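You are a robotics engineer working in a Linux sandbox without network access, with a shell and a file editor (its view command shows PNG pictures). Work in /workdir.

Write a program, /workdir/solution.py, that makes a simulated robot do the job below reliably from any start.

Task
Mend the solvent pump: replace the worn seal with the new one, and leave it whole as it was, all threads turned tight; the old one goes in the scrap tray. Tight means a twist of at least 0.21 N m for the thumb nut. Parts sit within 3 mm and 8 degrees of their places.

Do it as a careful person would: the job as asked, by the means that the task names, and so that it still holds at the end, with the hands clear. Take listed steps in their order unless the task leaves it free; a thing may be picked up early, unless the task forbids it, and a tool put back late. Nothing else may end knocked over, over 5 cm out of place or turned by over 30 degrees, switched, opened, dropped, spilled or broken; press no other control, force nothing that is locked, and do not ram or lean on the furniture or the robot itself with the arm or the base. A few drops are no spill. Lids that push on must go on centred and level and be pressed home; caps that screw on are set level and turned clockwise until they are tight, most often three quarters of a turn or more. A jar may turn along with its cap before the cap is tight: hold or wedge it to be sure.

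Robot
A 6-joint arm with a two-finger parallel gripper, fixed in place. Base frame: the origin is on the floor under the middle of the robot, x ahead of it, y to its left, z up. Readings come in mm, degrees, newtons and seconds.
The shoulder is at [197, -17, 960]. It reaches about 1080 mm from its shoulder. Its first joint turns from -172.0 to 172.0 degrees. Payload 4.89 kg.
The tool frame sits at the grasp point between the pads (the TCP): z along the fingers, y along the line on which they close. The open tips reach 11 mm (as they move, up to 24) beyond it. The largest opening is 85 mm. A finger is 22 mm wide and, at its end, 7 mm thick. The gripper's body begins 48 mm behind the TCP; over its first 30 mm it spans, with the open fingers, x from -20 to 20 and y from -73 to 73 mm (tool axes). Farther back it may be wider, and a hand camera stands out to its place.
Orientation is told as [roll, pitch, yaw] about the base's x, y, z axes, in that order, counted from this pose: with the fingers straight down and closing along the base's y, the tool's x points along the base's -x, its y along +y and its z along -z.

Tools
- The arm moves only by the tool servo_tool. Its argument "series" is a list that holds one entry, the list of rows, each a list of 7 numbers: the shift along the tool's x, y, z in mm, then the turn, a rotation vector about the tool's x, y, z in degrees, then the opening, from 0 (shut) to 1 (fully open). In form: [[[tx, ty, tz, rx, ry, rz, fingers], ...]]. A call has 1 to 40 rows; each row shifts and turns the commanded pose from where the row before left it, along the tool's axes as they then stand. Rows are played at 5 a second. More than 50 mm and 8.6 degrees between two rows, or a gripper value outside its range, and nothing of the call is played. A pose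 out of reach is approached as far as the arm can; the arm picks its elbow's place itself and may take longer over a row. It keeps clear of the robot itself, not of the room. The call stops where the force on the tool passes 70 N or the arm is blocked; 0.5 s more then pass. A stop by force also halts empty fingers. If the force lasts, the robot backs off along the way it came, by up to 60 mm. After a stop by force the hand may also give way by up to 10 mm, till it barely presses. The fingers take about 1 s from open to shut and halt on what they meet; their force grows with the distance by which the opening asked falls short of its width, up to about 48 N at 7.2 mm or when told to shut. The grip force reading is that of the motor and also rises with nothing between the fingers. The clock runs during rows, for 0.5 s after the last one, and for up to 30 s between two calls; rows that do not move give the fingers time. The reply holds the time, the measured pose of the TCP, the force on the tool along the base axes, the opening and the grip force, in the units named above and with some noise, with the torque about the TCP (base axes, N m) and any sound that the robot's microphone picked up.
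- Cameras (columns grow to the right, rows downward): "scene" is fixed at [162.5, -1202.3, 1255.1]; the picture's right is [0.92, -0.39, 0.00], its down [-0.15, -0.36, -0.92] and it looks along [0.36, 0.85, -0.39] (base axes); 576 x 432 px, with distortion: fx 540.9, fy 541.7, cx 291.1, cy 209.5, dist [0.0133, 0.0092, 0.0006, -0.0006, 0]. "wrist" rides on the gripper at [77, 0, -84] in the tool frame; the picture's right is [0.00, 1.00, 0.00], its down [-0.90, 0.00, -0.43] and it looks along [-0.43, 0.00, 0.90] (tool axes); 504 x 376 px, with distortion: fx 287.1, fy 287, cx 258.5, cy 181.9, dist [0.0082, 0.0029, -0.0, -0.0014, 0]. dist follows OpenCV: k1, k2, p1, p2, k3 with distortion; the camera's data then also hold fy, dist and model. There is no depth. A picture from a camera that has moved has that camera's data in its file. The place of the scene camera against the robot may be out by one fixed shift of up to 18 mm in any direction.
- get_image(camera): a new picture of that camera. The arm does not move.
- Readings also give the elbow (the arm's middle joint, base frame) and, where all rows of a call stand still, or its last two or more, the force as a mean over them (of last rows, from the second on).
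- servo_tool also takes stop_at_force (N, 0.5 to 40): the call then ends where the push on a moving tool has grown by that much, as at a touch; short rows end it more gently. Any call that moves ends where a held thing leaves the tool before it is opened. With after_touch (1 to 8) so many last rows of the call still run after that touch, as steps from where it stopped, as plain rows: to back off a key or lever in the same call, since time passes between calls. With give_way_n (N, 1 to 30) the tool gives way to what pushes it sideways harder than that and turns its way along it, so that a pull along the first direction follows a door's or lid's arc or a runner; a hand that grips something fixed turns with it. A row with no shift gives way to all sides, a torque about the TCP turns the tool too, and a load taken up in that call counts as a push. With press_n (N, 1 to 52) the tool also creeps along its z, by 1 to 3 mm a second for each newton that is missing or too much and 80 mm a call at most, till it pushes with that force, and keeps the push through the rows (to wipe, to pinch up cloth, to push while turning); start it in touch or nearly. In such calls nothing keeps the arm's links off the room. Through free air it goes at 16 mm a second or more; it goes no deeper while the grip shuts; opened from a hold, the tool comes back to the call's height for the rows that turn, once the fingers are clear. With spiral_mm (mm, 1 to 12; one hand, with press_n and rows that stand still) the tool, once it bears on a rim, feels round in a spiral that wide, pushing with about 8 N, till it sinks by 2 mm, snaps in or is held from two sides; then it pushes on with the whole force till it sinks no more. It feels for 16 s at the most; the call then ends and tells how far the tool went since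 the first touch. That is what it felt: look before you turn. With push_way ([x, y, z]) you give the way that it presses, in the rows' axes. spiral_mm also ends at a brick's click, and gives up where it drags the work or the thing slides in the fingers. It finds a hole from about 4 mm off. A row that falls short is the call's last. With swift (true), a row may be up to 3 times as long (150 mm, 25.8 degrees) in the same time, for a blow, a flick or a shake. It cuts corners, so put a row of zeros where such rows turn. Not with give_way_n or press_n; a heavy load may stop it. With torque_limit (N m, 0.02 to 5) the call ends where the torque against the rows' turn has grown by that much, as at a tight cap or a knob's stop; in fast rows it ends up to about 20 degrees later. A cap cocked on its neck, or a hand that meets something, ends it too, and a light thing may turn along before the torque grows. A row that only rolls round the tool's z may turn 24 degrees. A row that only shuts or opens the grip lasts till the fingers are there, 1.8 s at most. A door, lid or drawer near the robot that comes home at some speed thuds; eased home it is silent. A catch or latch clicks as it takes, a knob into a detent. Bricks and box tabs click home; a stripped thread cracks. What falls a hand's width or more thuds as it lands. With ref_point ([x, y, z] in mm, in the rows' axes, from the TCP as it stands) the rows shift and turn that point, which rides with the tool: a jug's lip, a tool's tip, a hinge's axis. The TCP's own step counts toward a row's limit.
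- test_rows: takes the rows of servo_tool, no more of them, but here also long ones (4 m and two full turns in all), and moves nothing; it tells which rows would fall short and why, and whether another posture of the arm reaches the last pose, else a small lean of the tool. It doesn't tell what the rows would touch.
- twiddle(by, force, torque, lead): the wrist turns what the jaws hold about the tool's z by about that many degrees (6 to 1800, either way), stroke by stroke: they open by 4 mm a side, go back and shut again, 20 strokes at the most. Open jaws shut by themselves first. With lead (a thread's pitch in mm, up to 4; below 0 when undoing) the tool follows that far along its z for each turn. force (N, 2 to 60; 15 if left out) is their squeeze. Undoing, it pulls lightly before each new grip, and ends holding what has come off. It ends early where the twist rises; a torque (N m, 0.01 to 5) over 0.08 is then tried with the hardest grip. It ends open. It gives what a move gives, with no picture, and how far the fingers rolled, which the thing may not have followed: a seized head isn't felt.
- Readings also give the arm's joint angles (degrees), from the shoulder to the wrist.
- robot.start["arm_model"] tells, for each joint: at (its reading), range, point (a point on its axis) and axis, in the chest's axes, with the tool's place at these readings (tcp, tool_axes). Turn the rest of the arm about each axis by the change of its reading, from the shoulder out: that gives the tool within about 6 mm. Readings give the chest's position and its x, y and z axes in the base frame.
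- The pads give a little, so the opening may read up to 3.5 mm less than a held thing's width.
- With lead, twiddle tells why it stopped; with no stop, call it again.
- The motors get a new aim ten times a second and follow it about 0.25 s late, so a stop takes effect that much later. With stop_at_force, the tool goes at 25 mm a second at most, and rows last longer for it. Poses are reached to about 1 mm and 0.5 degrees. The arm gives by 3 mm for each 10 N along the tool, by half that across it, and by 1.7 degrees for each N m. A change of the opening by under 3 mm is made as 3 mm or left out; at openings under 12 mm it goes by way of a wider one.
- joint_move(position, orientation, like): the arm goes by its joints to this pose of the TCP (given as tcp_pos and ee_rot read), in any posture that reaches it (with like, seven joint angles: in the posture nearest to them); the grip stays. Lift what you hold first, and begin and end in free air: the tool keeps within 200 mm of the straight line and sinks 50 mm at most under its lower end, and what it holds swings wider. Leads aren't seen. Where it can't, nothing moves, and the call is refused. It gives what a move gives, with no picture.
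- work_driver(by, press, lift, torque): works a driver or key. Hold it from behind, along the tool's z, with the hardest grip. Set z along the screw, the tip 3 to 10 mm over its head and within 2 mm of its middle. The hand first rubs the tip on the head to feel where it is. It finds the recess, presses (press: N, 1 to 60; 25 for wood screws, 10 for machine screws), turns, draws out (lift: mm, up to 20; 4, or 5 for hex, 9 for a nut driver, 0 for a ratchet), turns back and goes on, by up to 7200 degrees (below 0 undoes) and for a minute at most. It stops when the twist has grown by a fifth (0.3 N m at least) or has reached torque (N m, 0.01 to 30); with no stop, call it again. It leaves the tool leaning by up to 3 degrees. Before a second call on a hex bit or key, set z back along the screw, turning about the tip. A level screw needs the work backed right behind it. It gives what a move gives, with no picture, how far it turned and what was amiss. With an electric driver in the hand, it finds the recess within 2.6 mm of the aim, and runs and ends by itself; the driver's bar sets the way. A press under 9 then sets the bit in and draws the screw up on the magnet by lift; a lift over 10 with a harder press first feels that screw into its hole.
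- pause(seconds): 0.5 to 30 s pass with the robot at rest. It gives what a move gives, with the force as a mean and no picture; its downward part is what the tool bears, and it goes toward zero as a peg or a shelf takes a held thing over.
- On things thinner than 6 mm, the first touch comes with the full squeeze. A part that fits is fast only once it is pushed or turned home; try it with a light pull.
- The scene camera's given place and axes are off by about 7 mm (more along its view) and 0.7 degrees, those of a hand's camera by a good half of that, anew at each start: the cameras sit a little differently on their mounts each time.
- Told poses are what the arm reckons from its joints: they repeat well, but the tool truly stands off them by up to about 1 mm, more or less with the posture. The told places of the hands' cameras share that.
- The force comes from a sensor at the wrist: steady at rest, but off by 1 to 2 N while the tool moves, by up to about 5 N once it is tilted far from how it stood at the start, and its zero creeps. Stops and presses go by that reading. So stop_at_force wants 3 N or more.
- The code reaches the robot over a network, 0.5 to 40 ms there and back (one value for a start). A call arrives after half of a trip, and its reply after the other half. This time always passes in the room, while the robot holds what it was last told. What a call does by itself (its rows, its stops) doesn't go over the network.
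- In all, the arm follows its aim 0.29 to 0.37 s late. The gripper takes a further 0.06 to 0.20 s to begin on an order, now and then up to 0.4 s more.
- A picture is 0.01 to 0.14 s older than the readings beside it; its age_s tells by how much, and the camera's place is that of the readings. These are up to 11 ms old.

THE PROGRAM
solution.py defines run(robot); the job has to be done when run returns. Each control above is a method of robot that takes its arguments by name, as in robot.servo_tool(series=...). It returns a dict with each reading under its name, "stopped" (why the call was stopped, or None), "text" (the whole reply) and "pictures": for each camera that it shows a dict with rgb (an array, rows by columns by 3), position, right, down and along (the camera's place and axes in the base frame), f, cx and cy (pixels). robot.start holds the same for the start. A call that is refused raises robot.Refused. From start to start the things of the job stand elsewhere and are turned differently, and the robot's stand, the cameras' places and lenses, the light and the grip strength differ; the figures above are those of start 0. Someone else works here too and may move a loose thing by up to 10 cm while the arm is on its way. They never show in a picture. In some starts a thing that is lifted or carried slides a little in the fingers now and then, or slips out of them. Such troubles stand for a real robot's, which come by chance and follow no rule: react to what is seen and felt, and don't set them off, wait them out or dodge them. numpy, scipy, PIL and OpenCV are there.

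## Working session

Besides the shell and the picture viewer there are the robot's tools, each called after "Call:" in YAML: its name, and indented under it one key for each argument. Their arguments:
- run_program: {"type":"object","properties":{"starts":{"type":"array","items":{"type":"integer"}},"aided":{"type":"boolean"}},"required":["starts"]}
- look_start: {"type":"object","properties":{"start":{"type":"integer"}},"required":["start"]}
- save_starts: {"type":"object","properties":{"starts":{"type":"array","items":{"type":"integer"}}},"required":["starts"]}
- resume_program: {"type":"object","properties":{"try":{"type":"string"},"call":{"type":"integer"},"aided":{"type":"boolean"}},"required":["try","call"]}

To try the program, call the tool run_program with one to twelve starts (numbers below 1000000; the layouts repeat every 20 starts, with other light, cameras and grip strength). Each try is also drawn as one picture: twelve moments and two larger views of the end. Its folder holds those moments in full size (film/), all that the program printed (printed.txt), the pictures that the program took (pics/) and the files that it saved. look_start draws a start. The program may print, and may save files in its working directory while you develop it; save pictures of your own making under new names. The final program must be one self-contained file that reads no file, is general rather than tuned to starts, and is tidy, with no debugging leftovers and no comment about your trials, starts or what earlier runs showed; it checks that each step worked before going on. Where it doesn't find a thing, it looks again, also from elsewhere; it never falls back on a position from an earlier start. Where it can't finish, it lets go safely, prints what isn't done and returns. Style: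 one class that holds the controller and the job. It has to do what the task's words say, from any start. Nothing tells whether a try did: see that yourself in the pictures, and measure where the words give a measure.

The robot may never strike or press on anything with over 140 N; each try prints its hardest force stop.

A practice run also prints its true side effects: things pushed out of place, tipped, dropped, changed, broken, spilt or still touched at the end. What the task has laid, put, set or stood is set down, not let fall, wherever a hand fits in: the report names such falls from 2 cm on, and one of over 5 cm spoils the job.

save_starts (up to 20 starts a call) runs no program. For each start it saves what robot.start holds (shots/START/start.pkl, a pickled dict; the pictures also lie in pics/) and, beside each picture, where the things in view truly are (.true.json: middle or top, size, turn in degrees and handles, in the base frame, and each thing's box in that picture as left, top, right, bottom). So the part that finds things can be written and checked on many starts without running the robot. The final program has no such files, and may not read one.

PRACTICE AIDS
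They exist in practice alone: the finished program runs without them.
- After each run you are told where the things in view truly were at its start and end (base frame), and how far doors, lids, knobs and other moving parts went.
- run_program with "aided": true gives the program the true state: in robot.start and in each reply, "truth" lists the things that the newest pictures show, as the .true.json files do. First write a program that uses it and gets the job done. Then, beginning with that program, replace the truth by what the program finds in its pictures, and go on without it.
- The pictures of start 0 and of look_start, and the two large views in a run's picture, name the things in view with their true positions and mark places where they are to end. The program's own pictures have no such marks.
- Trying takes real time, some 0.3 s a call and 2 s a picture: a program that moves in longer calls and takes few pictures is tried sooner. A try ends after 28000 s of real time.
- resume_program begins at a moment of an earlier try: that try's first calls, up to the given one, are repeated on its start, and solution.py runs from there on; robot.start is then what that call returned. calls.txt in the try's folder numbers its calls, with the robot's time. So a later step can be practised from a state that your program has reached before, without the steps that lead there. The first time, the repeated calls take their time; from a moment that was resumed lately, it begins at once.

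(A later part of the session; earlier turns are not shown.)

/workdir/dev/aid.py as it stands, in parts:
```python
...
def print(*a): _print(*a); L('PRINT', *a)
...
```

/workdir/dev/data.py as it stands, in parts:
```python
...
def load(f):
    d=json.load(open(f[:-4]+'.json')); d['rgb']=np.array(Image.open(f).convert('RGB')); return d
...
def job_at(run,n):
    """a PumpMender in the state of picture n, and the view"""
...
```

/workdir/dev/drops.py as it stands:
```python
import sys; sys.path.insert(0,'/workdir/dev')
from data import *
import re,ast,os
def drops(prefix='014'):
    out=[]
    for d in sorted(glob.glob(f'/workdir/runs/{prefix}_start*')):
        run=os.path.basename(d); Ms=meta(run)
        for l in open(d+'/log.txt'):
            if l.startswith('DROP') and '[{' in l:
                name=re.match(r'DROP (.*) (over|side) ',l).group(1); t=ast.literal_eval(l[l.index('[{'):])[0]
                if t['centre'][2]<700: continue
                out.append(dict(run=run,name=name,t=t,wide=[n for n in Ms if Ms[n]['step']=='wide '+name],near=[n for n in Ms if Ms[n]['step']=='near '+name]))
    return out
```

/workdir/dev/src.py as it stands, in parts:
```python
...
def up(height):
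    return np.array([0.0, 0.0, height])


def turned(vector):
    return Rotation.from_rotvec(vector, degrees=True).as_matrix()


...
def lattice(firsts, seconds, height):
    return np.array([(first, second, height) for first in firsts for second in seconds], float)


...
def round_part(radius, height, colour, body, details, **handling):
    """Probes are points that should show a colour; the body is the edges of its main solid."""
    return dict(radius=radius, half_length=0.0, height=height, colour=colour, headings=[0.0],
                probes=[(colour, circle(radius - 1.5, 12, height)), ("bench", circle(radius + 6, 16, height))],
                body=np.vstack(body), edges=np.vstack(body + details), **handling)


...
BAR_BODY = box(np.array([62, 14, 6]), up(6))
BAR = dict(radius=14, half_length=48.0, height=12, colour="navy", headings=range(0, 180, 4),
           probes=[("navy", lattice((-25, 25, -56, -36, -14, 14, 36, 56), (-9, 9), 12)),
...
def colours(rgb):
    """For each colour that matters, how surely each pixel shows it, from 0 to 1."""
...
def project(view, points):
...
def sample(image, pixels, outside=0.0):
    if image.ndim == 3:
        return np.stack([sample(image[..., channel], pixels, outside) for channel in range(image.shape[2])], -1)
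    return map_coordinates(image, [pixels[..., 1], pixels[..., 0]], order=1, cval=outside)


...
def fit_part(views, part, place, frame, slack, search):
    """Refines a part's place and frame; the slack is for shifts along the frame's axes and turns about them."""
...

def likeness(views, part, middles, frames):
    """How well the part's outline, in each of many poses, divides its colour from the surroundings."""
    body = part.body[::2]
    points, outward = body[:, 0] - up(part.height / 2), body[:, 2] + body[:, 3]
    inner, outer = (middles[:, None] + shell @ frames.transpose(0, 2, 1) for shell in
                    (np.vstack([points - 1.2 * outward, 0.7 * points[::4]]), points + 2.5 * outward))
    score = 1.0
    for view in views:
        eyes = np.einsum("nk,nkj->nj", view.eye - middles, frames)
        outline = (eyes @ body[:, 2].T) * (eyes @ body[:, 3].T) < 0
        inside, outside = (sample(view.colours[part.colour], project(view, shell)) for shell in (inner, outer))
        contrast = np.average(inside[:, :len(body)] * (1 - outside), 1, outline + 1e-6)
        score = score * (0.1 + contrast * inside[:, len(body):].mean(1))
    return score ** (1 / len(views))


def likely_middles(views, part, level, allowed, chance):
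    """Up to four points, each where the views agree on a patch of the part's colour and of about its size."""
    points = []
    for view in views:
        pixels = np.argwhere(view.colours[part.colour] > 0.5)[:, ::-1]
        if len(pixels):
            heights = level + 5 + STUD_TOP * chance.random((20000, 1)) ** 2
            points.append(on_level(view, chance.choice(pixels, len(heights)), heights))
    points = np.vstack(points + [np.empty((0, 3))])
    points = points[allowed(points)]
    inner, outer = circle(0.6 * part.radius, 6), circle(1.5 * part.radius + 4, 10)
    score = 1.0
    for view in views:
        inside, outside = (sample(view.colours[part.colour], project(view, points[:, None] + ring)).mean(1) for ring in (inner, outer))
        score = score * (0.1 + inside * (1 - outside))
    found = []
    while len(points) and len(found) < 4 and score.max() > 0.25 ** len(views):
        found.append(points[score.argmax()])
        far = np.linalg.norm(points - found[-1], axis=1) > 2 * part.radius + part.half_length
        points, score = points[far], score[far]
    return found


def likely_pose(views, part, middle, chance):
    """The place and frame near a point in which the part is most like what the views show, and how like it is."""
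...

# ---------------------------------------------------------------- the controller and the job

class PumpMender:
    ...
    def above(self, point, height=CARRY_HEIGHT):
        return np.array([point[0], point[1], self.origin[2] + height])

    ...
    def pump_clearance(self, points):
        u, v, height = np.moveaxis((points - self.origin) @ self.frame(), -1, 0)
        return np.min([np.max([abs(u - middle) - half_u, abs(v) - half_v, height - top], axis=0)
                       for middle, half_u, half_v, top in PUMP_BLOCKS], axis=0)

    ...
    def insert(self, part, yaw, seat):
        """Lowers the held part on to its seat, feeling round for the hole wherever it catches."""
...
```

View /tmp/a.png

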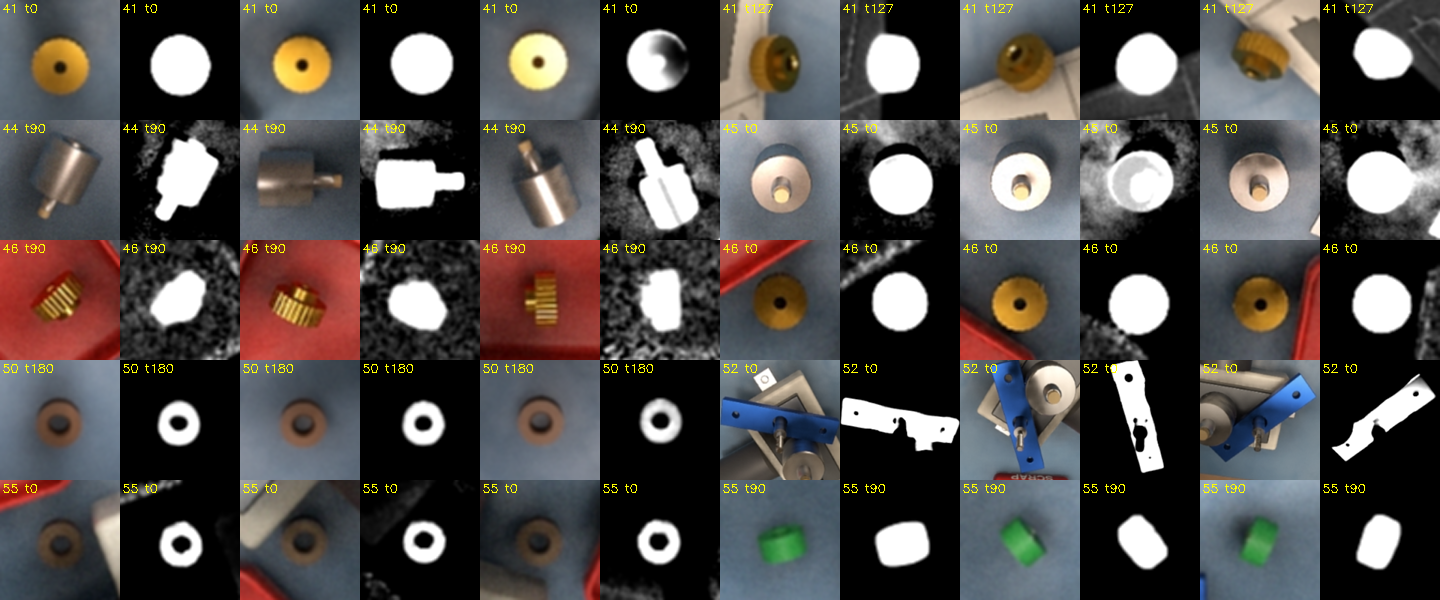

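```bash
cd /workdir && python - <<'EOF'
s=open('dev/src.py').read()
a=s.index("def likeness("); b=s.index("# ---------------------------------------------------------------- the controller")
s=s[:a]+'''def likeness(views, part, middles, frames):
    """How well the part's outline, in each of many poses, divides its colour from the surroundings."""
    body = part.body[::2]
    points, outward = body[:, 0] - up(part.middle), body[:, 2] + body[:, 3]
    inner, outer = (middles[:, None] + (points + margin * outward) @ frames.transpose(0, 2, 1) for margin in (-0.8, 1.8))
    score = 1.0
    for view in views:
        eyes = np.einsum("nk,nkj->nj", view.eye - middles, frames)
        outline = (eyes @ body[:, 2].T) * (eyes @ body[:, 3].T) < 0
        inside, outside = (sample(view.colours[part.colour], project(view, shell)) for shell in (inner, outer))
        score = score * (0.1 + np.average(inside * (1 - outside), 1, outline + 1e-6))
    return score ** (1 / len(views))


def likely_middles(views, part, points):
    """Up to three of the points, well apart, at which the views agree on a patch of the part's colour and size."""
    score, found = 0.0, []
    for view in views:
        size = part.radius * view.lens[0, 0] / (view.eye[2] - points[:, 2].min())
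        near, far = (cv2.GaussianBlur(view.colours[part.colour], (0, 0), share * size) for share in (0.5, 1.4))
        score = score + sample(near - far, project(view, points)) / len(views)
    while len(found) < 3 and score.max() > 0.12:
        found.append(points[score.argmax()])
        score[np.linalg.norm(points - found[-1], axis=1) < 2 * part.radius + part.half_length] = 0.0
    return found


def likely_pose(views, part, middle, posture):
    """Breeds poses from a posture near a point; gives the likeness, middle and frame of the best."""
    chance = np.random.default_rng(0)
    middles, frames = middle[None], posture[None]
    for count, shift, tilt, turn in [(800, 4, 0, 180)] + [(160, *np.multiply((4, 4, 12), 0.85 ** step)) for step in range(14)]:
        parents = chance.integers(len(middles), size=count)
        shifts, tilts, turns = chance.normal(size=(3, count, 3))
        tried = turned(turns * up(turn)) @ frames[parents] @ turned(tilts * tilt)
        shifts = np.einsum("njk,nk->nj", tried, shifts * shift * (1 + part.half_length / 12, 1, 1))
        middles, frames = np.vstack([middles, middles[parents] + shifts]), np.vstack([frames, tried])
        score = likeness(views, part, middles, frames)
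        best = np.argsort(-score)[:20]
        middles, frames = middles[best], frames[best]
    return score.max(), middles[0], frames[0]


def lowest(part, frame):
    """The height of a part's lowest point over its place, when it is turned to this frame."""
    return (part.edges[:, 0] @ frame[2]).min()


def fit_tumbled(views, part, middle, level):
    """Fits for a part near a point: lying flat or on its side, either way round, on a level or propped up."""
    fits = []
    for posture in (np.eye(3), turned((90, 0, 0))):
        score, centre, found = likely_pose(views, part, middle, posture)
        levelled = turned(up(np.degrees(np.arctan2(found[1, 0] - found[0, 1] * posture[2, 2], found[0, 0] + found[1, 1] * posture[2, 2])))) @ posture
        for flip, resting in product((0, 180), (True, False)) if score > 0.35 else ():
            frame = (levelled if resting else found) @ turned((flip, 0, 0))
            place = centre - frame @ up(part.middle)
            height = place[2] + lowest(part, frame) - level
            if resting and abs(height) < 8:
                firm = abs(frame[2])
                fit = fit_part(views, part, place - up(height), frame, np.r_[4 - 3.8 * firm, 0.2 + 8 * firm], 0)
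            elif not resting and height > -6:
                fit = fit_part(views, part, place, frame, (4, 4, 4, 6, 6, 6), 0)
            else:
                continue
            fit.resting, fit.score = resting, score
            fits.append(fit)
    return fits


'''+s[b:]
s=s.replace("height=height, colour=colour, headings","height=height, colour=colour,\n                middle=np.vstack(body)[:, 0, 2].mean(), headings").replace('height=12, colour="navy"','height=12, middle=6.0, colour="navy"')
open('dev/src.py','w').write(s)
EOF
cat > /tmp/t14.py <<'EOF'
import os; os.environ['OMP_NUM_THREADS']='1'; os.environ['OPENBLAS_NUM_THREADS']='1'
import sys,time,pickle; sys.path.insert(0,'/workdir/dev')
from drops import *; from src import *
from multiprocessing import Pool
def one(D):
    out=[]
    for key in sys.argv[2:]:
        if len(D[key])<3: continue
        J=[job_at(D['run'],n) for n in D[key]]; m=J[0][0]; views=[j[1] for j in J]
        part=[p for p in (*m.nuts,m.bar,m.head,m.worn_seal,m.new_seal) if p.name==D['name']][0]
        true=np.array(D['t']['centre']); T={(t['name'],*t['centre']) for j in J for t in j[2]['truth']}
        others=np.array([t[1:] for t in T if np.linalg.norm(np.array(t[1:])-true)>6 and t[0]!='scrap tray']).reshape(-1,3)
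        around=np.mean([j[2]['tcp'] for j in J],0); t0=time.time(); R=220 if key=='wide' else 40
        P=np.vstack([lattice(np.arange(-R,R+1,5),np.arange(-R,R+1,5),h) for h in range(6,140,5)])+m.above(around,0)
        P=P[(np.linalg.norm(P[:,None]-others,axis=2)>20).all(1)&((m.pump_clearance(P)>4)|(P[:,2]>m.origin[2]+64))]
        fits=[f for mid in likely_middles(views,part,P) for f in fit_tumbled(views,part,mid,m.origin[2])]
        for f in fits:
            f.err=np.linalg.norm(f.place+f.frame@up(31 if 'head' in part.name else part.height/2)-true); f.tilt=np.degrees(np.arccos(f.frame[2,2]))
        out.append((f"{D['run'][-2:]} {D['name'][-9:]:9s} z{true[2]-740:<3.0f} t{D['t']['tilt']:<3d} {key} d{np.linalg.norm((true-around)[:2]):<3.0f} {time.time()-t0:.0f}s",fits))
    return out
with Pool(2) as P: res=sum(P.map(one,drops(sys.argv[1])),[])
pickle.dump(res,open('/tmp/res.pkl','wb'))
EOF
cat > /tmp/t15.py <<'EOF'
import pickle
for h,fits in pickle.load(open('/tmp/res.pkl','rb')):
    fits.sort(key=lambda f:-(f.match+.08*f.resting+.3*f.score))
    print(h,'|',' | '.join(f"{'R' if f.resting else 'f'} s{f.score:.2f} m{f.match:.2f} v{f.evidence:<3.0f} e{f.err:<2.0f} t{f.tilt:<3.0f}" for f in fits[:3]))
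EOF
python /tmp/t14.py 014 near && python /tmp/t15.py
```

```text
40 thumb nut z7   t0   near d1   4s | R s1.09 m0.93 v95  e1  t0   | R s1.09 m0.93 v95  e1  t0   | f s1.09 m0.89 v92  e1  t5  
40 thumb nut z7   t0   near d1   3s | R s1.09 m0.99 v105 e1  t0   | R s1.08 m0.99 v106 e1  t0   | f s1.08 m0.95 v100 e2  t5  
40 clamp bar z6   t0   near d1   2s | R s0.75 m0.99 v222 e1  t180 | R s0.75 m0.99 v222 e1  t0   | R s0.72 m0.99 v220 e1  t0  
40 pump head z31  t0   near d0   3s | R s0.85 m0.89 v110 e1  t0   | f s0.85 m0.73 v79  e1  t5   | R s0.60 m0.29 v-25 e13 t90 
40 worn seal z6   t0   near d1   2s | R s0.88 m0.96 v101 e1  t180 | R s0.88 m0.96 v102 e1  t0   | R s0.89 m0.95 v101 e1  t0  
40 new seal  z11  t90  near d1   3s | R s0.87 m0.81 v45  e2  t90  | R s0.87 m0.80 v44  e2  t90  | f s0.82 m0.90 v44  e1  t89 
41 thumb nut z7   t0   near d0   3s | R s1.02 m1.00 v103 e1  t0   | R s1.01 m1.00 v103 e1  t0   | f s1.01 m0.95 v102 e2  t5  
41 thumb nut z15  t127 near d1   3s | R s0.89 m0.54 v23  e8  t0   | R s0.91 m0.52 v21  e8  t0   | f s0.89 m0.59 v34  e8  t8  
41 worn seal z6   t0   near d1   4s | R s0.78 m0.85 v78  e1  t180 | R s0.78 m0.84 v77  e1  t0   | f s0.78 m0.84 v79  e1  t2  
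42 thumb nut z7   t180 near d1   4s | f s1.09 m0.87 v85  e3  t2   | f s1.09 m0.82 v82  e3  t6   | R s1.09 m0.74 v86  e1  t180
42 clamp bar z6   t0   near d1   2s | R s0.79 m0.98 v220 e1  t0   | R s0.79 m0.98 v220 e1  t180 | R s0.76 m0.98 v220 e1  t0  
44 thumb nut z7   t0   near d0   3s | R s1.09 m0.96 v96  e1  t0   | R s1.09 m0.96 v96  e1  t0   | f s1.09 m0.79 v76  e2  t11 
44 clamp bar z23  t16  near d0   2s | f s0.60 m0.90 v199 e2  t165 | f s0.60 m0.90 v196 e2  t14  | f s0.52 m0.31 v-26 e17 t73 
44 pump head z22  t90  near d0   4s | f s0.54 m0.31 v-19 e23 t86  | f s0.54 m0.31 v-19 e16 t93  | f s0.63 m0.23 v-40 e21 t6  
44 worn seal z6   t180 near d0   3s | R s0.77 m0.90 v87  e0  t0   | R s0.77 m0.87 v81  e0  t180 | R s0.79 m0.86 v79  e0  t180
45 thumb nut z7   t180 near d0   3s | f s1.10 m0.84 v83  e4  t2   | f s1.09 m0.82 v77  e4  t7   | R s1.09 m0.67 v68  e1  t180
45 pump head z31  t0   near d0   4s | R s0.73 m0.91 v115 e1  t0   | f s0.73 m0.54 v36  e3  t17  | R s0.57 m0.30 v-22 e14 t90 
45 worn seal z11  t90  near d1   3s | R s0.84 m0.84 v57  e1  t90  | R s0.84 m0.84 v57  e1  t90  | R s0.84 m0.83 v52  e1  t90 
45 new seal  z11  t90  near d1   3s | R s1.02 m0.92 v62  e1  t90  | R s1.02 m0.91 v60  e1  t90  | R s1.02 m0.90 v59  e1  t90 
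46 thumb nut z18  t90  near d1   3s | f s0.77 m0.93 v58  e1  t88  | f s0.69 m0.89 v53  e5  t88  | f s0.69 m0.87 v58  e1  t92 
46 thumb nut z7   t0   near d1   3s | R s1.09 m0.98 v99  e1  t0   | R s1.10 m0.96 v96  e1  t0   | f s1.09 m0.98 v102 e1  t1  
46 clamp bar z6   t0   near d0   2s | R s0.83 m0.98 v216 e0  t180 | R s0.81 m0.97 v215 e0  t180 | R s0.81 m0.97 v215 e0  t0  
46 pump head z31  t0   near d1   4s | R s0.71 m0.92 v117 e1  t0   | f s0.71 m0.52 v31  e2  t18  | R s0.54 m0.31 v-19 e16 t90 
47 thumb nut z122 t23  near d1   2s | f s0.92 m0.89 v99  e1  t19  | f s0.92 m0.36 v-10 e5  t175 | f s0.79 m0.23 v-25 e5  t90 
47 thumb nut z7   t0   near d1   3s | R s0.94 m0.99 v105 e1  t0   | R s0.93 m0.99 v105 e1  t0   | f s0.94 m0.96 v104 e3  t3  
50 clamp bar z6   t0   near d1   2s | R s0.69 m0.95 v220 e1  t0   | R s0.69 m0.95 v220 e1  t180 | R s0.63 m0.96 v221 e1  t0  
50 worn seal z6   t180 near d1   2s | R s0.64 m0.88 v87  e1  t180 | R s0.60 m0.88 v89  e1  t0   | R s0.60 m0.87 v86  e1  t180
52 thumb nut z11  t0   near d1   3s | f s0.57 m0.95 v104 e2  t1   | f s0.58 m0.94 v102 e2  t6   | R s0.53 m0.37 v-4  e5  t90 
52 clamp bar z66  t0   near d0   2s | f s0.65 m0.82 v166 e1  t179 | f s0.65 m0.82 v166 e1  t1   | f s0.54 m0.83 v172 e1  t179
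55 worn seal z6   t0   near d0   2s | R s0.68 m0.85 v82  e1  t180 | R s0.68 m0.85 v81  e1  t0   | R s0.63 m0.86 v83  e1  t180
55 new seal  z11  t90  near d1   3s | R s1.06 m0.90 v54  e2  t90  | R s1.06 m0.90 v55  e2  t90  | R s1.06 m0.89 v54  e2  t90 
57 new seal  z6   t0   near d1   4s | R s0.91 m0.49 v16  e1  t180 | f s0.91 m0.56 v30  e3  t14  | f s0.91 m0.56 v29  e2  t167
```

```bash
cd /workdir && wc -l dev/*.py && ls runs | tail -30
```

```text
    52 dev/aid.py
    61 dev/base.py
    23 dev/data.py
    13 dev/drops.py
    18 dev/e1.py
    18 dev/e2.py
    27 dev/e3.py
    45 dev/e4.py
    28 dev/e5.py
    52 dev/e6.py
    14 dev/e7.py
    22 dev/e8.py
    32 dev/lab1.py
    16 dev/mont.py
    10 dev/show.py
   919 dev/src.py
   811 dev/src_v1.py
   820 dev/src_v2.py
   151 dev/vis.py
  3132 total
011_start6
011_start7
011_start8
011_start9
012_start0
012_start1
013_start12
013_start13
013_start14
013_start15
013_start16
013_start17
013_start18
013_start19
013_start2
013_start24
013_start3
013_start9
014_start40
014_start41
014_start42
014_start44
014_start45
014_start46
014_start47
014_start48
014_start50
014_start52
014_start55
014_start57
```

```bash
cd /workdir && sed -n 1,520p dev/src.py
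```

```text
"""Mends the solvent pump: the thumb nuts, clamp bar and head come off, the worn seal goes in the scrap tray,
the new seal goes on the plunger, and the pump is put together and tightened again.

Units are mm, degrees, N and N m. The pump's frame has its origin on the bench under the plunger, its first axis
towards the motor and its second along the clamp bar. A part's place is the middle of its underside.
"""
from itertools import product
from types import SimpleNamespace

import cv2
import numpy as np
from scipy.ndimage import distance_transform_edt, map_coordinates
from scipy.optimize import least_squares
from scipy.spatial.transform import Rotation

# The arm
FINGERS_DOWN = np.diag([-1.0, 1.0, -1.0])
FULL_OPENING = 85.0
ARM_OFFSET = 133.0          # from the first joint's axis sideways to the arm's plane
WRIST_LENGTH = 242.0
ARM_LENGTH = 795.0          # from the shoulder to the wrist, the elbow still a little bent
WRIST_OFFSET = 100.0
STROKE = 332.0              # one turn of the wrist, from near one end of its range to near the other

# The pump
USUAL_BENCH_HEIGHT = 740.0
STUD_SPAN = 47.0
STUD_TOP = 132.0
PUMP_BLOCKS = [(0, 45, 75, 45), (0, 28, 62, 60), (80, 35, 27, 57), (0, 22, 62, STUD_TOP)]  # middle, half sizes, top
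PITCH = 1.0
THREAD_LENGTH = 6.0
TIGHT = 0.35

# The job
CARRY_HEIGHT = 195.0
SURVEY_HEIGHT = 340.0
ATTEMPTS = 6
MAP_CELL = 4.0
MAP_CORNER = np.array([-260.0, -560.0])
MAP_SIZE = (190, 280)


class Mishap(Exception):
    """A step went wrong in a way that another attempt may put right."""


# ---------------------------------------------------------------- geometry

def unit(vectors):
    return vectors / np.linalg.norm(vectors, axis=-1, keepdims=True)


def wrap(angle):
    return (angle + 180.0) % 360.0 - 180.0


def ramp(values, zero, one):
    return np.clip((values - zero) / (one - zero), 0.0, 1.0)


def up(height):
    return np.array([0.0, 0.0, height])


def turned(vector):
    return Rotation.from_rotvec(vector, degrees=True).as_matrix()


def turn_of(matrix):
    return Rotation.from_matrix(matrix).as_rotvec(degrees=True)


def heading_of(frame):
    return np.degrees(np.arctan2(-frame[0, 1], frame[1, 1]))


def circle(radius, count, height=0.0):
    angles = np.linspace(0, 2 * np.pi, count, endpoint=False)
    return np.c_[radius * np.cos(angles), radius * np.sin(angles), np.full(count, height)]


def lattice(firsts, seconds, height):
    return np.array([(first, second, height) for first in firsts for second in seconds], float)


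def hand_outline(opening):
    """The points of the hand that come nearest to its surroundings, from the TCP, with the fingers down."""
    half = opening / 2
    fingers = [(11, half + 7, -23), (8, half + 10, -15), (13, half + 22, 17), (13, half + 29, 23), (13, 70, 60)]
    return np.vstack([lattice((-x, 0, x), (-y, y), z) for x, y, z in fingers] +
                     [circle(45, 8, 80), lattice((-100, -77, -55), (-25, 0, 25), 68)])


# ---------------------------------------------------------------- what the things look like

def edge_points(points, along, face, other_face):
    """Points on edges, each with the edge's direction and the normals of the two faces that meet there."""
    return np.stack(np.broadcast_arrays(points, along, face, other_face), 1).astype(float)


def rim(radius, height, facing=1, flat=False, at=(0, 0, 0)):
    """The edge round a face that looks up or down; a flat one, such as a hole's, shows only with that face."""
    outward = circle(1, int(12 + 2 * radius))
    return edge_points(at + up(height) + radius * outward, np.cross(up(1), outward),
                       up(facing), up(facing) if flat else outward)


def flanks(radius, low, high):
    """Lines along a cylinder, of which the two on its outline show."""
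    outward = circle(1, 24)
    return np.vstack([edge_points(up(height) + radius * outward, up(1), outward @ turned(up(7.5)), outward @ turned(up(-7.5)))
                      for height in np.linspace(low, high, int(high - low) // 3 + 3)[1:-1]])


def box(halves, middle, corner=2.0):
    axes = np.eye(3)
    return np.vstack([edge_points(middle + (axes[b] * one + axes[c] * other) * halves +
                                  np.outer(np.linspace(-1, 1, int(halves[a]) // 4 + 6), axes[a] * (halves[a] - corner)),
                                  axes[a], axes[b] * one, axes[c] * other)
                      for a, b, c in ((0, 1, 2), (1, 2, 0), (2, 0, 1)) for one in (-1, 1) for other in (-1, 1)])


def round_part(radius, height, colour, body, details, **handling):
    """Probes are points that should show a colour; the body is the edges of its main solid."""
    return dict(radius=radius, half_length=0.0, height=height, colour=colour,
                middle=np.vstack(body)[:, 0, 2].mean(), headings=[0.0],
                probes=[(colour, circle(radius - 1.5, 12, height)), ("bench", circle(radius + 6, 16, height))],
                body=np.vstack(body), edges=np.vstack(body + details), **handling)


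def seal_part(colour):
    return round_part(12, 12, colour, [rim(12, 12), rim(11.9, 0, -1), flanks(12, 0, 12)],
                      [rim(5.3, 12, flat=True), rim(5.3, 0, -1, flat=True)],
                      hold=26, opening=36, squeeze=19, seat=60, entry=90)


# hold: the TCP over the part's underside; opening, squeeze: of the jaws; seat, entry: heights on the pump
NUT = round_part(14, 15, "warm", [rim(13.7, 15), rim(13.7, 5.3, -1), flanks(13.7, 5, 15)],
                 [rim(3, 15, flat=True), rim(3, 0, -1, flat=True), rim(6, 0, -1, flat=True)],
                 hold=26, opening=40, squeeze=22, seat=112, entry=STUD_TOP)
HEAD = round_part(22, 40, "not bench", [rim(21.2, 40), rim(22, 0.7, -1), flanks(22, 0, 40)],
                  [rim(4.8, 62), flanks(5.5, 46, 58)], hold=40, opening=60, squeeze=36, seat=60, entry=90)
BAR_BODY = box(np.array([62, 14, 6]), up(6))
BAR = dict(radius=14, half_length=48.0, height=12, middle=6.0, colour="navy", headings=range(0, 180, 4),
           probes=[("navy", lattice((-25, 25, -56, -36, -14, 14, 36, 56), (-9, 9), 12)),
                   ("bench", np.vstack([lattice((-50, -20, 20, 50), (-22, 22), 12), lattice((-69, 69), (-7, 7), 12)]))],
           body=BAR_BODY,
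           edges=np.vstack([BAR_BODY] + [rim(radius, 6 + 6 * facing, facing, True, (along, 0, 0)) for facing in (-1, 1)
                                         for radius, along in ((7.5, 0), (3.6, -STUD_SPAN), (3.6, STUD_SPAN))]),
           hold=26, opening=44, squeeze=20, seat=100, entry=STUD_TOP)
TRAY_BOX = box(np.array([60, 45, 12.5]), up(12.5), 10)
TRAY = dict(radius=45, half_length=15.0, height=25, headings=range(0, 180, 6),
            probes=[("red", lattice((0, -52, -26, 26, 52), (0, -37, 37), 20)),
                    ("bench", np.vstack([lattice((-40, 0, 40), (-57, 57), 20), lattice((-72, 72), (-25, 0, 25), 20)]))],
            edges=TRAY_BOX[TRAY_BOX[:, 0, 2] == 25])
PUMP_PROBES = [("brass", lattice((0, -7, 7), (STUD_SPAN, STUD_SPAN - 7, STUD_SPAN + 7), 121)),
               ("brass", lattice((0, -7, 7), (-STUD_SPAN, -STUD_SPAN - 7, -STUD_SPAN + 7), 121)),
               ("navy", lattice((-10, 10), (-26, -16, 16, 26), 108)),
               ("pale", lattice((-38, 38), (-65, 65), 38)),
               ("bench", np.vstack([lattice((-85,), (-100, -50, 0, 50, 100), 0), lattice((-40, 40), (-130, 130), 0)]))]
PUMP_EDGES = np.vstack([rim(13.75, 127, at=(0, side * STUD_SPAN, 0)) for side in (-1, 1)] + [rim(4.8, 122)] +
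                       [edge_points(lattice((-14, 14), (-30, -24, -18, -12, 12, 18, 24, 30), 112), (0, 1, 0), up(1), up(1))])


# ---------------------------------------------------------------- pictures

def colours(rgb):
    """For each colour that matters, how surely each pixel shows it, from 0 to 1."""
    red, green, blue = np.moveaxis(rgb, -1, 0)
    total = red + green + blue + 15
    blueness, redness = (blue - red) / total, (red - green) / total
    greenness = ramp((green - np.maximum(red, blue)) / total, 0.02, 0.08)
    bench = ramp(blueness, -0.01, 0.04) * ramp(blueness, 0.3, 0.22) * (1 - greenness)
    return {"brass": ramp((green - blue) / total, 0.12, 0.2) * ramp(redness, -0.02, 0.02) * ramp(redness, 0.34, 0.26),
            "warm": ramp(blueness, -0.04, -0.12) * ramp((green - blue) / total, 0.02, 0.06) * (1 - greenness),
            "navy": ramp(blueness, 0.2, 0.3),
            "green": cv2.dilate(greenness, np.ones((3, 3), np.uint8)),
            "red": ramp((red - np.maximum(green, blue)) / total, 0.2, 0.3) * ramp(abs(green - blue) / total, 0.12, 0.07),
            "pale": ramp(total, 150, 300) * ramp(blueness, -0.2, -0.12) * ramp(blueness, 0.06, 0.02),
            "bench": bench,
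            "not bench": 1 - bench}


def make_view(picture):
    rgb = cv2.GaussianBlur(picture["rgb"].astype(np.float32), (0, 0), 0.8)
    axes = Rotation.from_matrix(np.array([picture["right"], picture["down"], picture["along"]], float).T).as_matrix()
    lens = np.array([[picture["f"], 0, picture["cx"]], [0, picture.get("fy", picture["f"]), picture["cy"]], [0, 0, 1.0]])
    return SimpleNamespace(rgb=rgb, colours=colours(rgb), eye=np.array(picture["position"], float), axes=axes,
                           lens=lens, dist=np.array(picture.get("dist", np.zeros(5)), float))


def remounted(view, mount):
    """The view with its camera shifted and turned, in the camera's own axes, by the six numbers of the mount."""
    return SimpleNamespace(**{**vars(view), "eye": view.eye + view.axes @ mount[:3], "axes": view.axes @ turned(mount[3:])})


def project(view, points):
    local = (points - view.eye) @ view.axes
    x, y = np.moveaxis(np.clip(local[..., :2] / np.maximum(local[..., 2:], 1e-3), -2, 2), -1, 0)
    k1, k2, p1, p2, k3 = view.dist
    r2 = x * x + y * y
    radial = 1 + r2 * (k1 + r2 * (k2 + r2 * k3))
    bent = np.stack([x * radial + 2 * p1 * x * y + p2 * (r2 + 2 * x * x),
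                     y * radial + 2 * p2 * x * y + p1 * (r2 + 2 * y * y)], -1)
    return bent * np.diag(view.lens)[:2] + view.lens[:2, 2]


def on_level(view, pixels, height):
    """Where the rays through the pixels meet a level plane."""
    flat = cv2.undistortPoints(pixels.reshape(-1, 1, 2).astype(float), view.lens, view.dist).reshape(-1, 2)
    rays = np.c_[flat, np.ones(len(flat))] @ view.axes.T
    return view.eye + rays * ((height - view.eye[2]) / np.minimum(rays[:, 2:], -1e-3))


def sample(image, pixels, outside=0.0):
    if image.ndim == 3:
        return np.stack([sample(image[..., channel], pixels, outside) for channel in range(image.shape[2])], -1)
    return map_coordinates(image, [pixels[..., 1], pixels[..., 0]], order=1, cval=outside)


def candidates(view, probes, headings, around, reach, apart):
    """Up to four (score, place, heading), level with a point and near it, at which the probes show their colours."""
    colour, anchor = probes[0][0], probes[0][1][0]
    pixels = np.argwhere(view.colours[colour] > 0.5)[:, ::-1]
    seeds = on_level(view, pixels, around[2] + anchor[2]) if len(pixels) else np.empty((0, 3))
    seeds = seeds[np.linalg.norm((seeds - around)[:, :2], axis=1) < reach + np.linalg.norm(anchor[:2])]
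    seeds = np.unique(np.c_[np.round(seeds[:, :2] / 2) * 2, seeds[:, 2].round(3)], axis=0)
    seeds = seeds[::1 + len(seeds) * len(headings) // 100000]
    table = []
    for heading in headings:
        frame = turned(up(heading))
        places = seeds - frame @ anchor
        shares = [sample(view.colours[name], project(view, places[:, None] + points @ frame.T)).mean(1)
                  for name, points in probes]
        table.append(np.c_[np.prod(0.1 + 0.9 * np.array(shares), axis=0), places, np.full(len(places), heading)])
    table, found = np.vstack(table), []
    table = table[np.linalg.norm(table[:, 1:4] - around, axis=1) < reach]
    while len(table) and len(found) < 4:
        best = table[table[:, 0].argmax()]
        near = np.linalg.norm(table[:, 1:4] - best[1:4], axis=1) < apart
        alike = table[near & (table[:, 0] >= 0.97 * best[0]) & (abs(table[:, 4] - best[4]) < 15)].mean(0)
        found.append((best[0], alike[1:4], alike[4]))
        table = table[~near]
    return found


def drawn(view, edges, place, frame):
    """The view, the pixels on which a thing's edges fall in it, and the direction across the edge at each."""
    points = place + edges[:, 0] @ frame.T
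    pixels = project(view, points)
    along = unit(project(view, points + 0.2 * edges[:, 1] @ frame.T) - pixels + 1e-9)
    return view, pixels, np.c_[-along[:, 1], along[:, 0]]


def step_across(view, pixels, across):
    """How much the colour changes across each pixel, and how much that is for the brightness there."""
    one, other = sample(view.rgb, pixels + 0.8 * across, np.nan), sample(view.rgb, pixels - 0.8 * across, np.nan)
    change = np.linalg.norm(one - other, axis=-1)
    return np.nan_to_num(change), np.nan_to_num(change / (np.linalg.norm(one + other, axis=-1) / 2 + 60))


def best_shift(view, pixels, across, reach):
    steps = np.arange(-reach, reach + 1.0)
    shifts = np.stack(np.meshgrid(steps, steps), -1).reshape(-1, 2)
    contrast = step_across(view, pixels + shifts[:, None], across)[1]
    return shifts[np.sqrt(np.minimum(contrast, 0.25)).mean(1).argmax()]


def nearest_edges(view, pixels, across, reach):
    """For each pixel, the clearest edge near it in the picture, and how clear that is."""
    steps = np.arange(-reach, reach + 0.01, 0.125)
    change, contrast = step_across(view, pixels[:, None] + steps[:, None] * across[:, None], across[:, None])
    peaks = np.zeros_like(change)
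    peaks[:, 1:-1] = contrast[:, 1:-1] * (change[:, 1:-1] >= np.maximum(change[:, 2:], change[:, :-2]))
    best = (np.sqrt(peaks) * np.exp(-(steps / reach) ** 2)).argmax(1)
    return pixels + steps[best, None] * across, ramp(peaks[np.arange(len(best)), best], 0.025, 0.1)


def fit_edges(draw, start, slack, search):
    """Adjusts the numbers that draw takes, each by about its slack, until the drawn edges lie on those pictured.

    Gives the share of the edges that then match, and the numbers."""
    values = np.array(start, float)
    for reach, search, tolerance in ((2.0, search, 8.0), (3.0, 0, 0.6), (2.5, 0, 0.6), (2.0, 0, 0.6), (1.5, 0, 0.6)):
        sights = draw(values)
        found = [nearest_edges(view, pixels + best_shift(view, pixels, across, search), across, reach)
                 for view, pixels, across in sights]
        goals, clarity = (np.concatenate(column) for column in zip(*found))
        across = np.vstack([sight[2] for sight in sights])

        def misses(trial):
            return ((np.vstack([sight[1] for sight in draw(trial)]) - goals) * across).sum(1)

        for _ in range(3):
            weights = np.sqrt(clarity / (1 + (misses(values) / tolerance) ** 2))
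            values = least_squares(lambda trial: np.r_[weights * misses(trial), 2 * (trial - start) / slack],
                                   values, method="lm", max_nfev=3 * (len(values) + 1)).x
    return np.mean(clarity * (abs(misses(values)) < 1.0)), values


def showing(edges, eye):
    """Those of a thing's edges that show to an eye at this point of the thing's own frame."""
    along, one, other = np.einsum("nk,njk->jn", unit(eye - edges[:, 0]), edges[:, 1:])
    rounded = abs((edges[:, 2] * edges[:, 3]).sum(1) - 0.9) < 0.09
    return edges[np.where(rounded, one * other < 0, np.maximum(one, other) > 0.22) & (abs(along) < 0.75)]


def fit_part(views, part, place, frame, slack, search):
    """Refines a part's place and frame; the slack is for shifts along the frame's axes and turns about them."""
    edges = [showing(part.edges, (view.eye - place) @ frame) for view in views]

    def pose(values):
        return place + frame @ values[:3], frame @ turned(values[3:])

    def draw(values):
        return [drawn(view, shown, *pose(values)) for view, shown in zip(views, edges)]

    match, values = fit_edges(draw, np.zeros(6), np.array(slack), search)
    return SimpleNamespace(match=match, evidence=(match - 0.4) * sum(map(len, edges)), place=pose(values)[0], frame=pose(values)[1])


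def likeness(views, part, middles, frames):
    """How well the part's outline, in each of many poses, divides its colour from the surroundings."""
    body = part.body[::2]
    points, outward = body[:, 0] - up(part.middle), body[:, 2] + body[:, 3]
    inner, outer = (middles[:, None] + (points + margin * outward) @ frames.transpose(0, 2, 1) for margin in (-0.8, 1.8))
    score = 1.0
    for view in views:
        eyes = np.einsum("nk,nkj->nj", view.eye - middles, frames)
        outline = (eyes @ body[:, 2].T) * (eyes @ body[:, 3].T) < 0
        inside, outside = (sample(view.colours[part.colour], project(view, shell)) for shell in (inner, outer))
        score = score * (0.1 + np.average(inside * (1 - outside), 1, outline + 1e-6))
    return score ** (1 / len(views))


def likely_middles(views, part, points):
    """Up to three of the points, well apart, at which the views agree on a patch of the part's colour and size."""
    score, found = 0.0, []
    for view in views:
        size = part.radius * view.lens[0, 0] / (view.eye[2] - points[:, 2].min())
        near, far = (cv2.GaussianBlur(view.colours[part.colour], (0, 0), share * size) for share in (0.5, 1.4))
        score = score + sample(near - far, project(view, points)) / len(views)
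    while len(found) < 3 and score.max() > 0.12:
        found.append(points[score.argmax()])
        score[np.linalg.norm(points - found[-1], axis=1) < 2 * part.radius + part.half_length] = 0.0
    return found


def likely_pose(views, part, middle, posture):
    """Breeds poses from a posture near a point; gives the likeness, middle and frame of the best."""
    chance = np.random.default_rng(0)
    middles, frames = middle[None], posture[None]
    for count, shift, tilt, turn in [(800, 4, 0, 180)] + [(160, *np.multiply((4, 4, 12), 0.85 ** step)) for step in range(14)]:
        parents = chance.integers(len(middles), size=count)
        shifts, tilts, turns = chance.normal(size=(3, count, 3))
        tried = turned(turns * up(turn)) @ frames[parents] @ turned(tilts * tilt)
        shifts = np.einsum("njk,nk->nj", tried, shifts * shift * (1 + part.half_length / 12, 1, 1))
        middles, frames = np.vstack([middles, middles[parents] + shifts]), np.vstack([frames, tried])
        score = likeness(views, part, middles, frames)
        best = np.argsort(-score)[:20]
        middles, frames = middles[best], frames[best]
    return score.max(), middles[0], frames[0]


def lowest(part, frame):
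    """The height of a part's lowest point over its place, when it is turned to this frame."""
    return (part.edges[:, 0] @ frame[2]).min()


def fit_tumbled(views, part, middle, level):
    """Fits for a part near a point: lying flat or on its side, either way round, on a level or propped up."""
    fits = []
    for posture in (np.eye(3), turned((90, 0, 0))):
        score, centre, found = likely_pose(views, part, middle, posture)
        levelled = turned(up(np.degrees(np.arctan2(found[1, 0] - found[0, 1] * posture[2, 2], found[0, 0] + found[1, 1] * posture[2, 2])))) @ posture
        for flip, resting in product((0, 180), (True, False)) if score > 0.35 else ():
            frame = (levelled if resting else found) @ turned((flip, 0, 0))
            place = centre - frame @ up(part.middle)
            height = place[2] + lowest(part, frame) - level
            if resting and abs(height) < 8:
                firm = abs(frame[2])
                fit = fit_part(views, part, place - up(height), frame, np.r_[4 - 3.8 * firm, 0.2 + 8 * firm], 0)
            elif not resting and height > -6:
                fit = fit_part(views, part, place, frame, (4, 4, 4, 6, 6, 6), 0)
            else:
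                continue
            fit.resting, fit.score = resting, score
            fits.append(fit)
    return fits


# ---------------------------------------------------------------- the controller and the job

class PumpMender:
    def __init__(self, robot):
        self.robot = robot
        self.now = robot.start
        self.pivot = np.add(robot.start["chest position"], robot.start["arm_model"]["point"][0])
        self.aim, self.aim_axes = self.position(), self.axes()
        self.opening = robot.start["finger_gap"]
        self.held = None
        self.mount = np.zeros(6)
        self.origin = up(USUAL_BENCH_HEIGHT)
        self.heading = 0.0
        self.bare = np.zeros(MAP_SIZE, bool)
        self.nuts = [self.make_part("right thumb nut", NUT, side=-1), self.make_part("left thumb nut", NUT, side=1)]
        self.bar = self.make_part("clamp bar", BAR)
        self.head = self.make_part("pump head", HEAD)
        self.worn_seal = self.make_part("worn seal", seal_part("warm"))
        self.new_seal = self.make_part("new seal", seal_part("green"), on_pump=False)
        self.tray = self.make_part("scrap tray", TRAY, on_pump=False)

    @staticmethod
    def make_part(name, kind, side=0, on_pump=True):
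        return SimpleNamespace(name=name, side=side, on_pump=on_pump, place=None, heading=0.0, **kind)

    # ------------------------------------------------------------ the arm

    def position(self):
        return np.array(self.now["tcp_pos"], float)

    def axes(self):
        return Rotation.from_euler("xyz", self.now["ee_rot"], degrees=True).as_matrix() @ FINGERS_DOWN

    def polar(self, point):
        """The bearing and distance of a point from the first joint's axis."""
        x, y = (point - self.pivot)[:2]
        return np.degrees(np.arctan2(y, x)), np.hypot(x, y)

    def overreach(self, point):
        """By how much a point lies beyond what the arm reaches with the fingers straight down."""
        level = np.sqrt(ARM_LENGTH ** 2 - (point[2] + WRIST_LENGTH - self.pivot[2]) ** 2) + WRIST_OFFSET
        return self.polar(point)[1] - np.hypot(level, ARM_OFFSET)

    def wrist_angle(self, point, yaw):
        bearing, distance = self.polar(point)
        return wrap(bearing - np.degrees(np.arcsin(min(1.0, ARM_OFFSET / distance))) - yaw)

    def row(self, shift=(0, 0, 0), turn=(0, 0, 0)):
        return [*map(float, shift), *map(float, turn), min(1.0, self.opening / FULL_OPENING)]

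    def roll_rows(self, angle, pitch=0.0):
        """Rows that roll the hand clockwise, seen from above, following a thread of this pitch."""
        count = int(abs(angle) // 23.5) + 1
        return [self.row(up(pitch * angle / 360 / count), up(angle / count))] * count

    def servo(self, rows, **options):
        """Plays rows and keeps track of the commanded pose; tells whether the call was stopped."""
        self.now = self.robot.servo_tool(series=[rows], **options)
        stopped = self.now["stopped"] or ""
        for row in rows:
            self.aim, self.aim_axes = self.aim + self.aim_axes @ row[:3], self.aim_axes @ turned(row[3:6])
        give = 0.0 if stopped or "press_n" in options else 0.6 + np.abs(self.now["force"]) * (0.15, 0.15, 0.3)
        self.aim = self.position() + np.clip(self.aim - self.position(), -give, give)
        if stopped or np.linalg.norm(turn_of(self.aim_axes.T @ self.axes())) > 0.8:
            self.aim_axes = self.axes()
        if self.held and ("left the tool" in stopped or self.now["finger_gap"] < 2 * self.held.radius - 3.5):
            part, self.held = self.held, None
            self.note_dropped(part)
            raise Mishap(f"the {part.name} slipped out of the fingers")
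        return bool(stopped)

    def move(self, point, yaw=None, lean=0.0, step=40.0, **options):
        """Goes straight to a point, turning the hand on the way; tells whether something stopped it."""
        start, start_axes = self.aim, self.aim_axes
        yaw = heading_of(start_axes) if yaw is None else yaw
        spin = wrap(yaw - heading_of(start_axes))
        wrist = self.now["joint angles"][-1] + wrap(self.polar(point)[0] - self.polar(start)[0]) - spin
        if abs(wrist) > 172:
            spin += 360 * round((wrist - self.wrist_angle(point, yaw)) / 360)
        end_axes = turned(up(yaw)) @ turned((0, -lean, 0)) @ FINGERS_DOWN
        tilt = turn_of(start_axes.T @ turned(up(-spin)) @ end_axes)
        count = int(max(np.linalg.norm(point - start) / step, (abs(spin) + np.linalg.norm(tilt)) / 8)) + 1
        poses = [(start + share * (point - start), turned(up(share * spin)) @ start_axes @ turned(share * tilt))
                 for share in np.linspace(0, 1, count + 1)]
        rows = [self.row((there - here) @ axes, turn_of(axes.T @ next_axes))
                for (here, axes), (there, next_axes) in zip(poses, poses[1:])] + [self.row()]
        return any(self.servo(rows[first:first + 40], **options) for first in range(0, len(rows), 40))

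    def go(self, point, yaw=None, lean=0.0, step=40.0, **options):
        """Moves through what should be free air, and makes sure that the hand got there."""
        for _ in range(3):
            if self.move(point, yaw, lean, step, **options):
                raise Mishap("the hand met something on its way")
            if np.linalg.norm(self.position() - point) < 2.5:
                return
        raise Mishap("the hand fell short of its aim")

    def above(self, point, height=CARRY_HEIGHT):
        return np.array([point[0], point[1], self.origin[2] + height])

    def rise(self, lean=0.0):
        if self.aim[2] < self.origin[2] + CARRY_HEIGHT - 3:
            self.go(self.above(self.aim), lean=lean, step=20 if self.held else 40)

    def travel(self, point, yaw, height=CARRY_HEIGHT, lean=0.0):
        """Goes up out of the way, then across to a height over a point."""
        self.rise()
        self.go(self.above(point, height), yaw, lean, step=25 if self.held else 40)

    def look_from(self, point, yaw, height=CARRY_HEIGHT):
        """A view from over a point, or from as near to that as the arm gets."""
        point = self.above(point, height)
        self.travel(point - turned(up(self.polar(point)[0])) @ (max(0.0, self.overreach(point)), 0, 0), yaw, height)
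        return self.look()

    def set_jaws(self, opening):
        self.opening = opening
        self.servo([self.row()])

    def grip(self, part):
        self.set_jaws(part.squeeze)
        self.check_grip(part)

    def check_grip(self, part):
        if abs(self.now["finger_gap"] - 2 * part.radius + 1) > 2.5:
            raise Mishap(f"the fingers did not close on the {part.name}")

    def release(self):
        part, self.held = self.held, None
```

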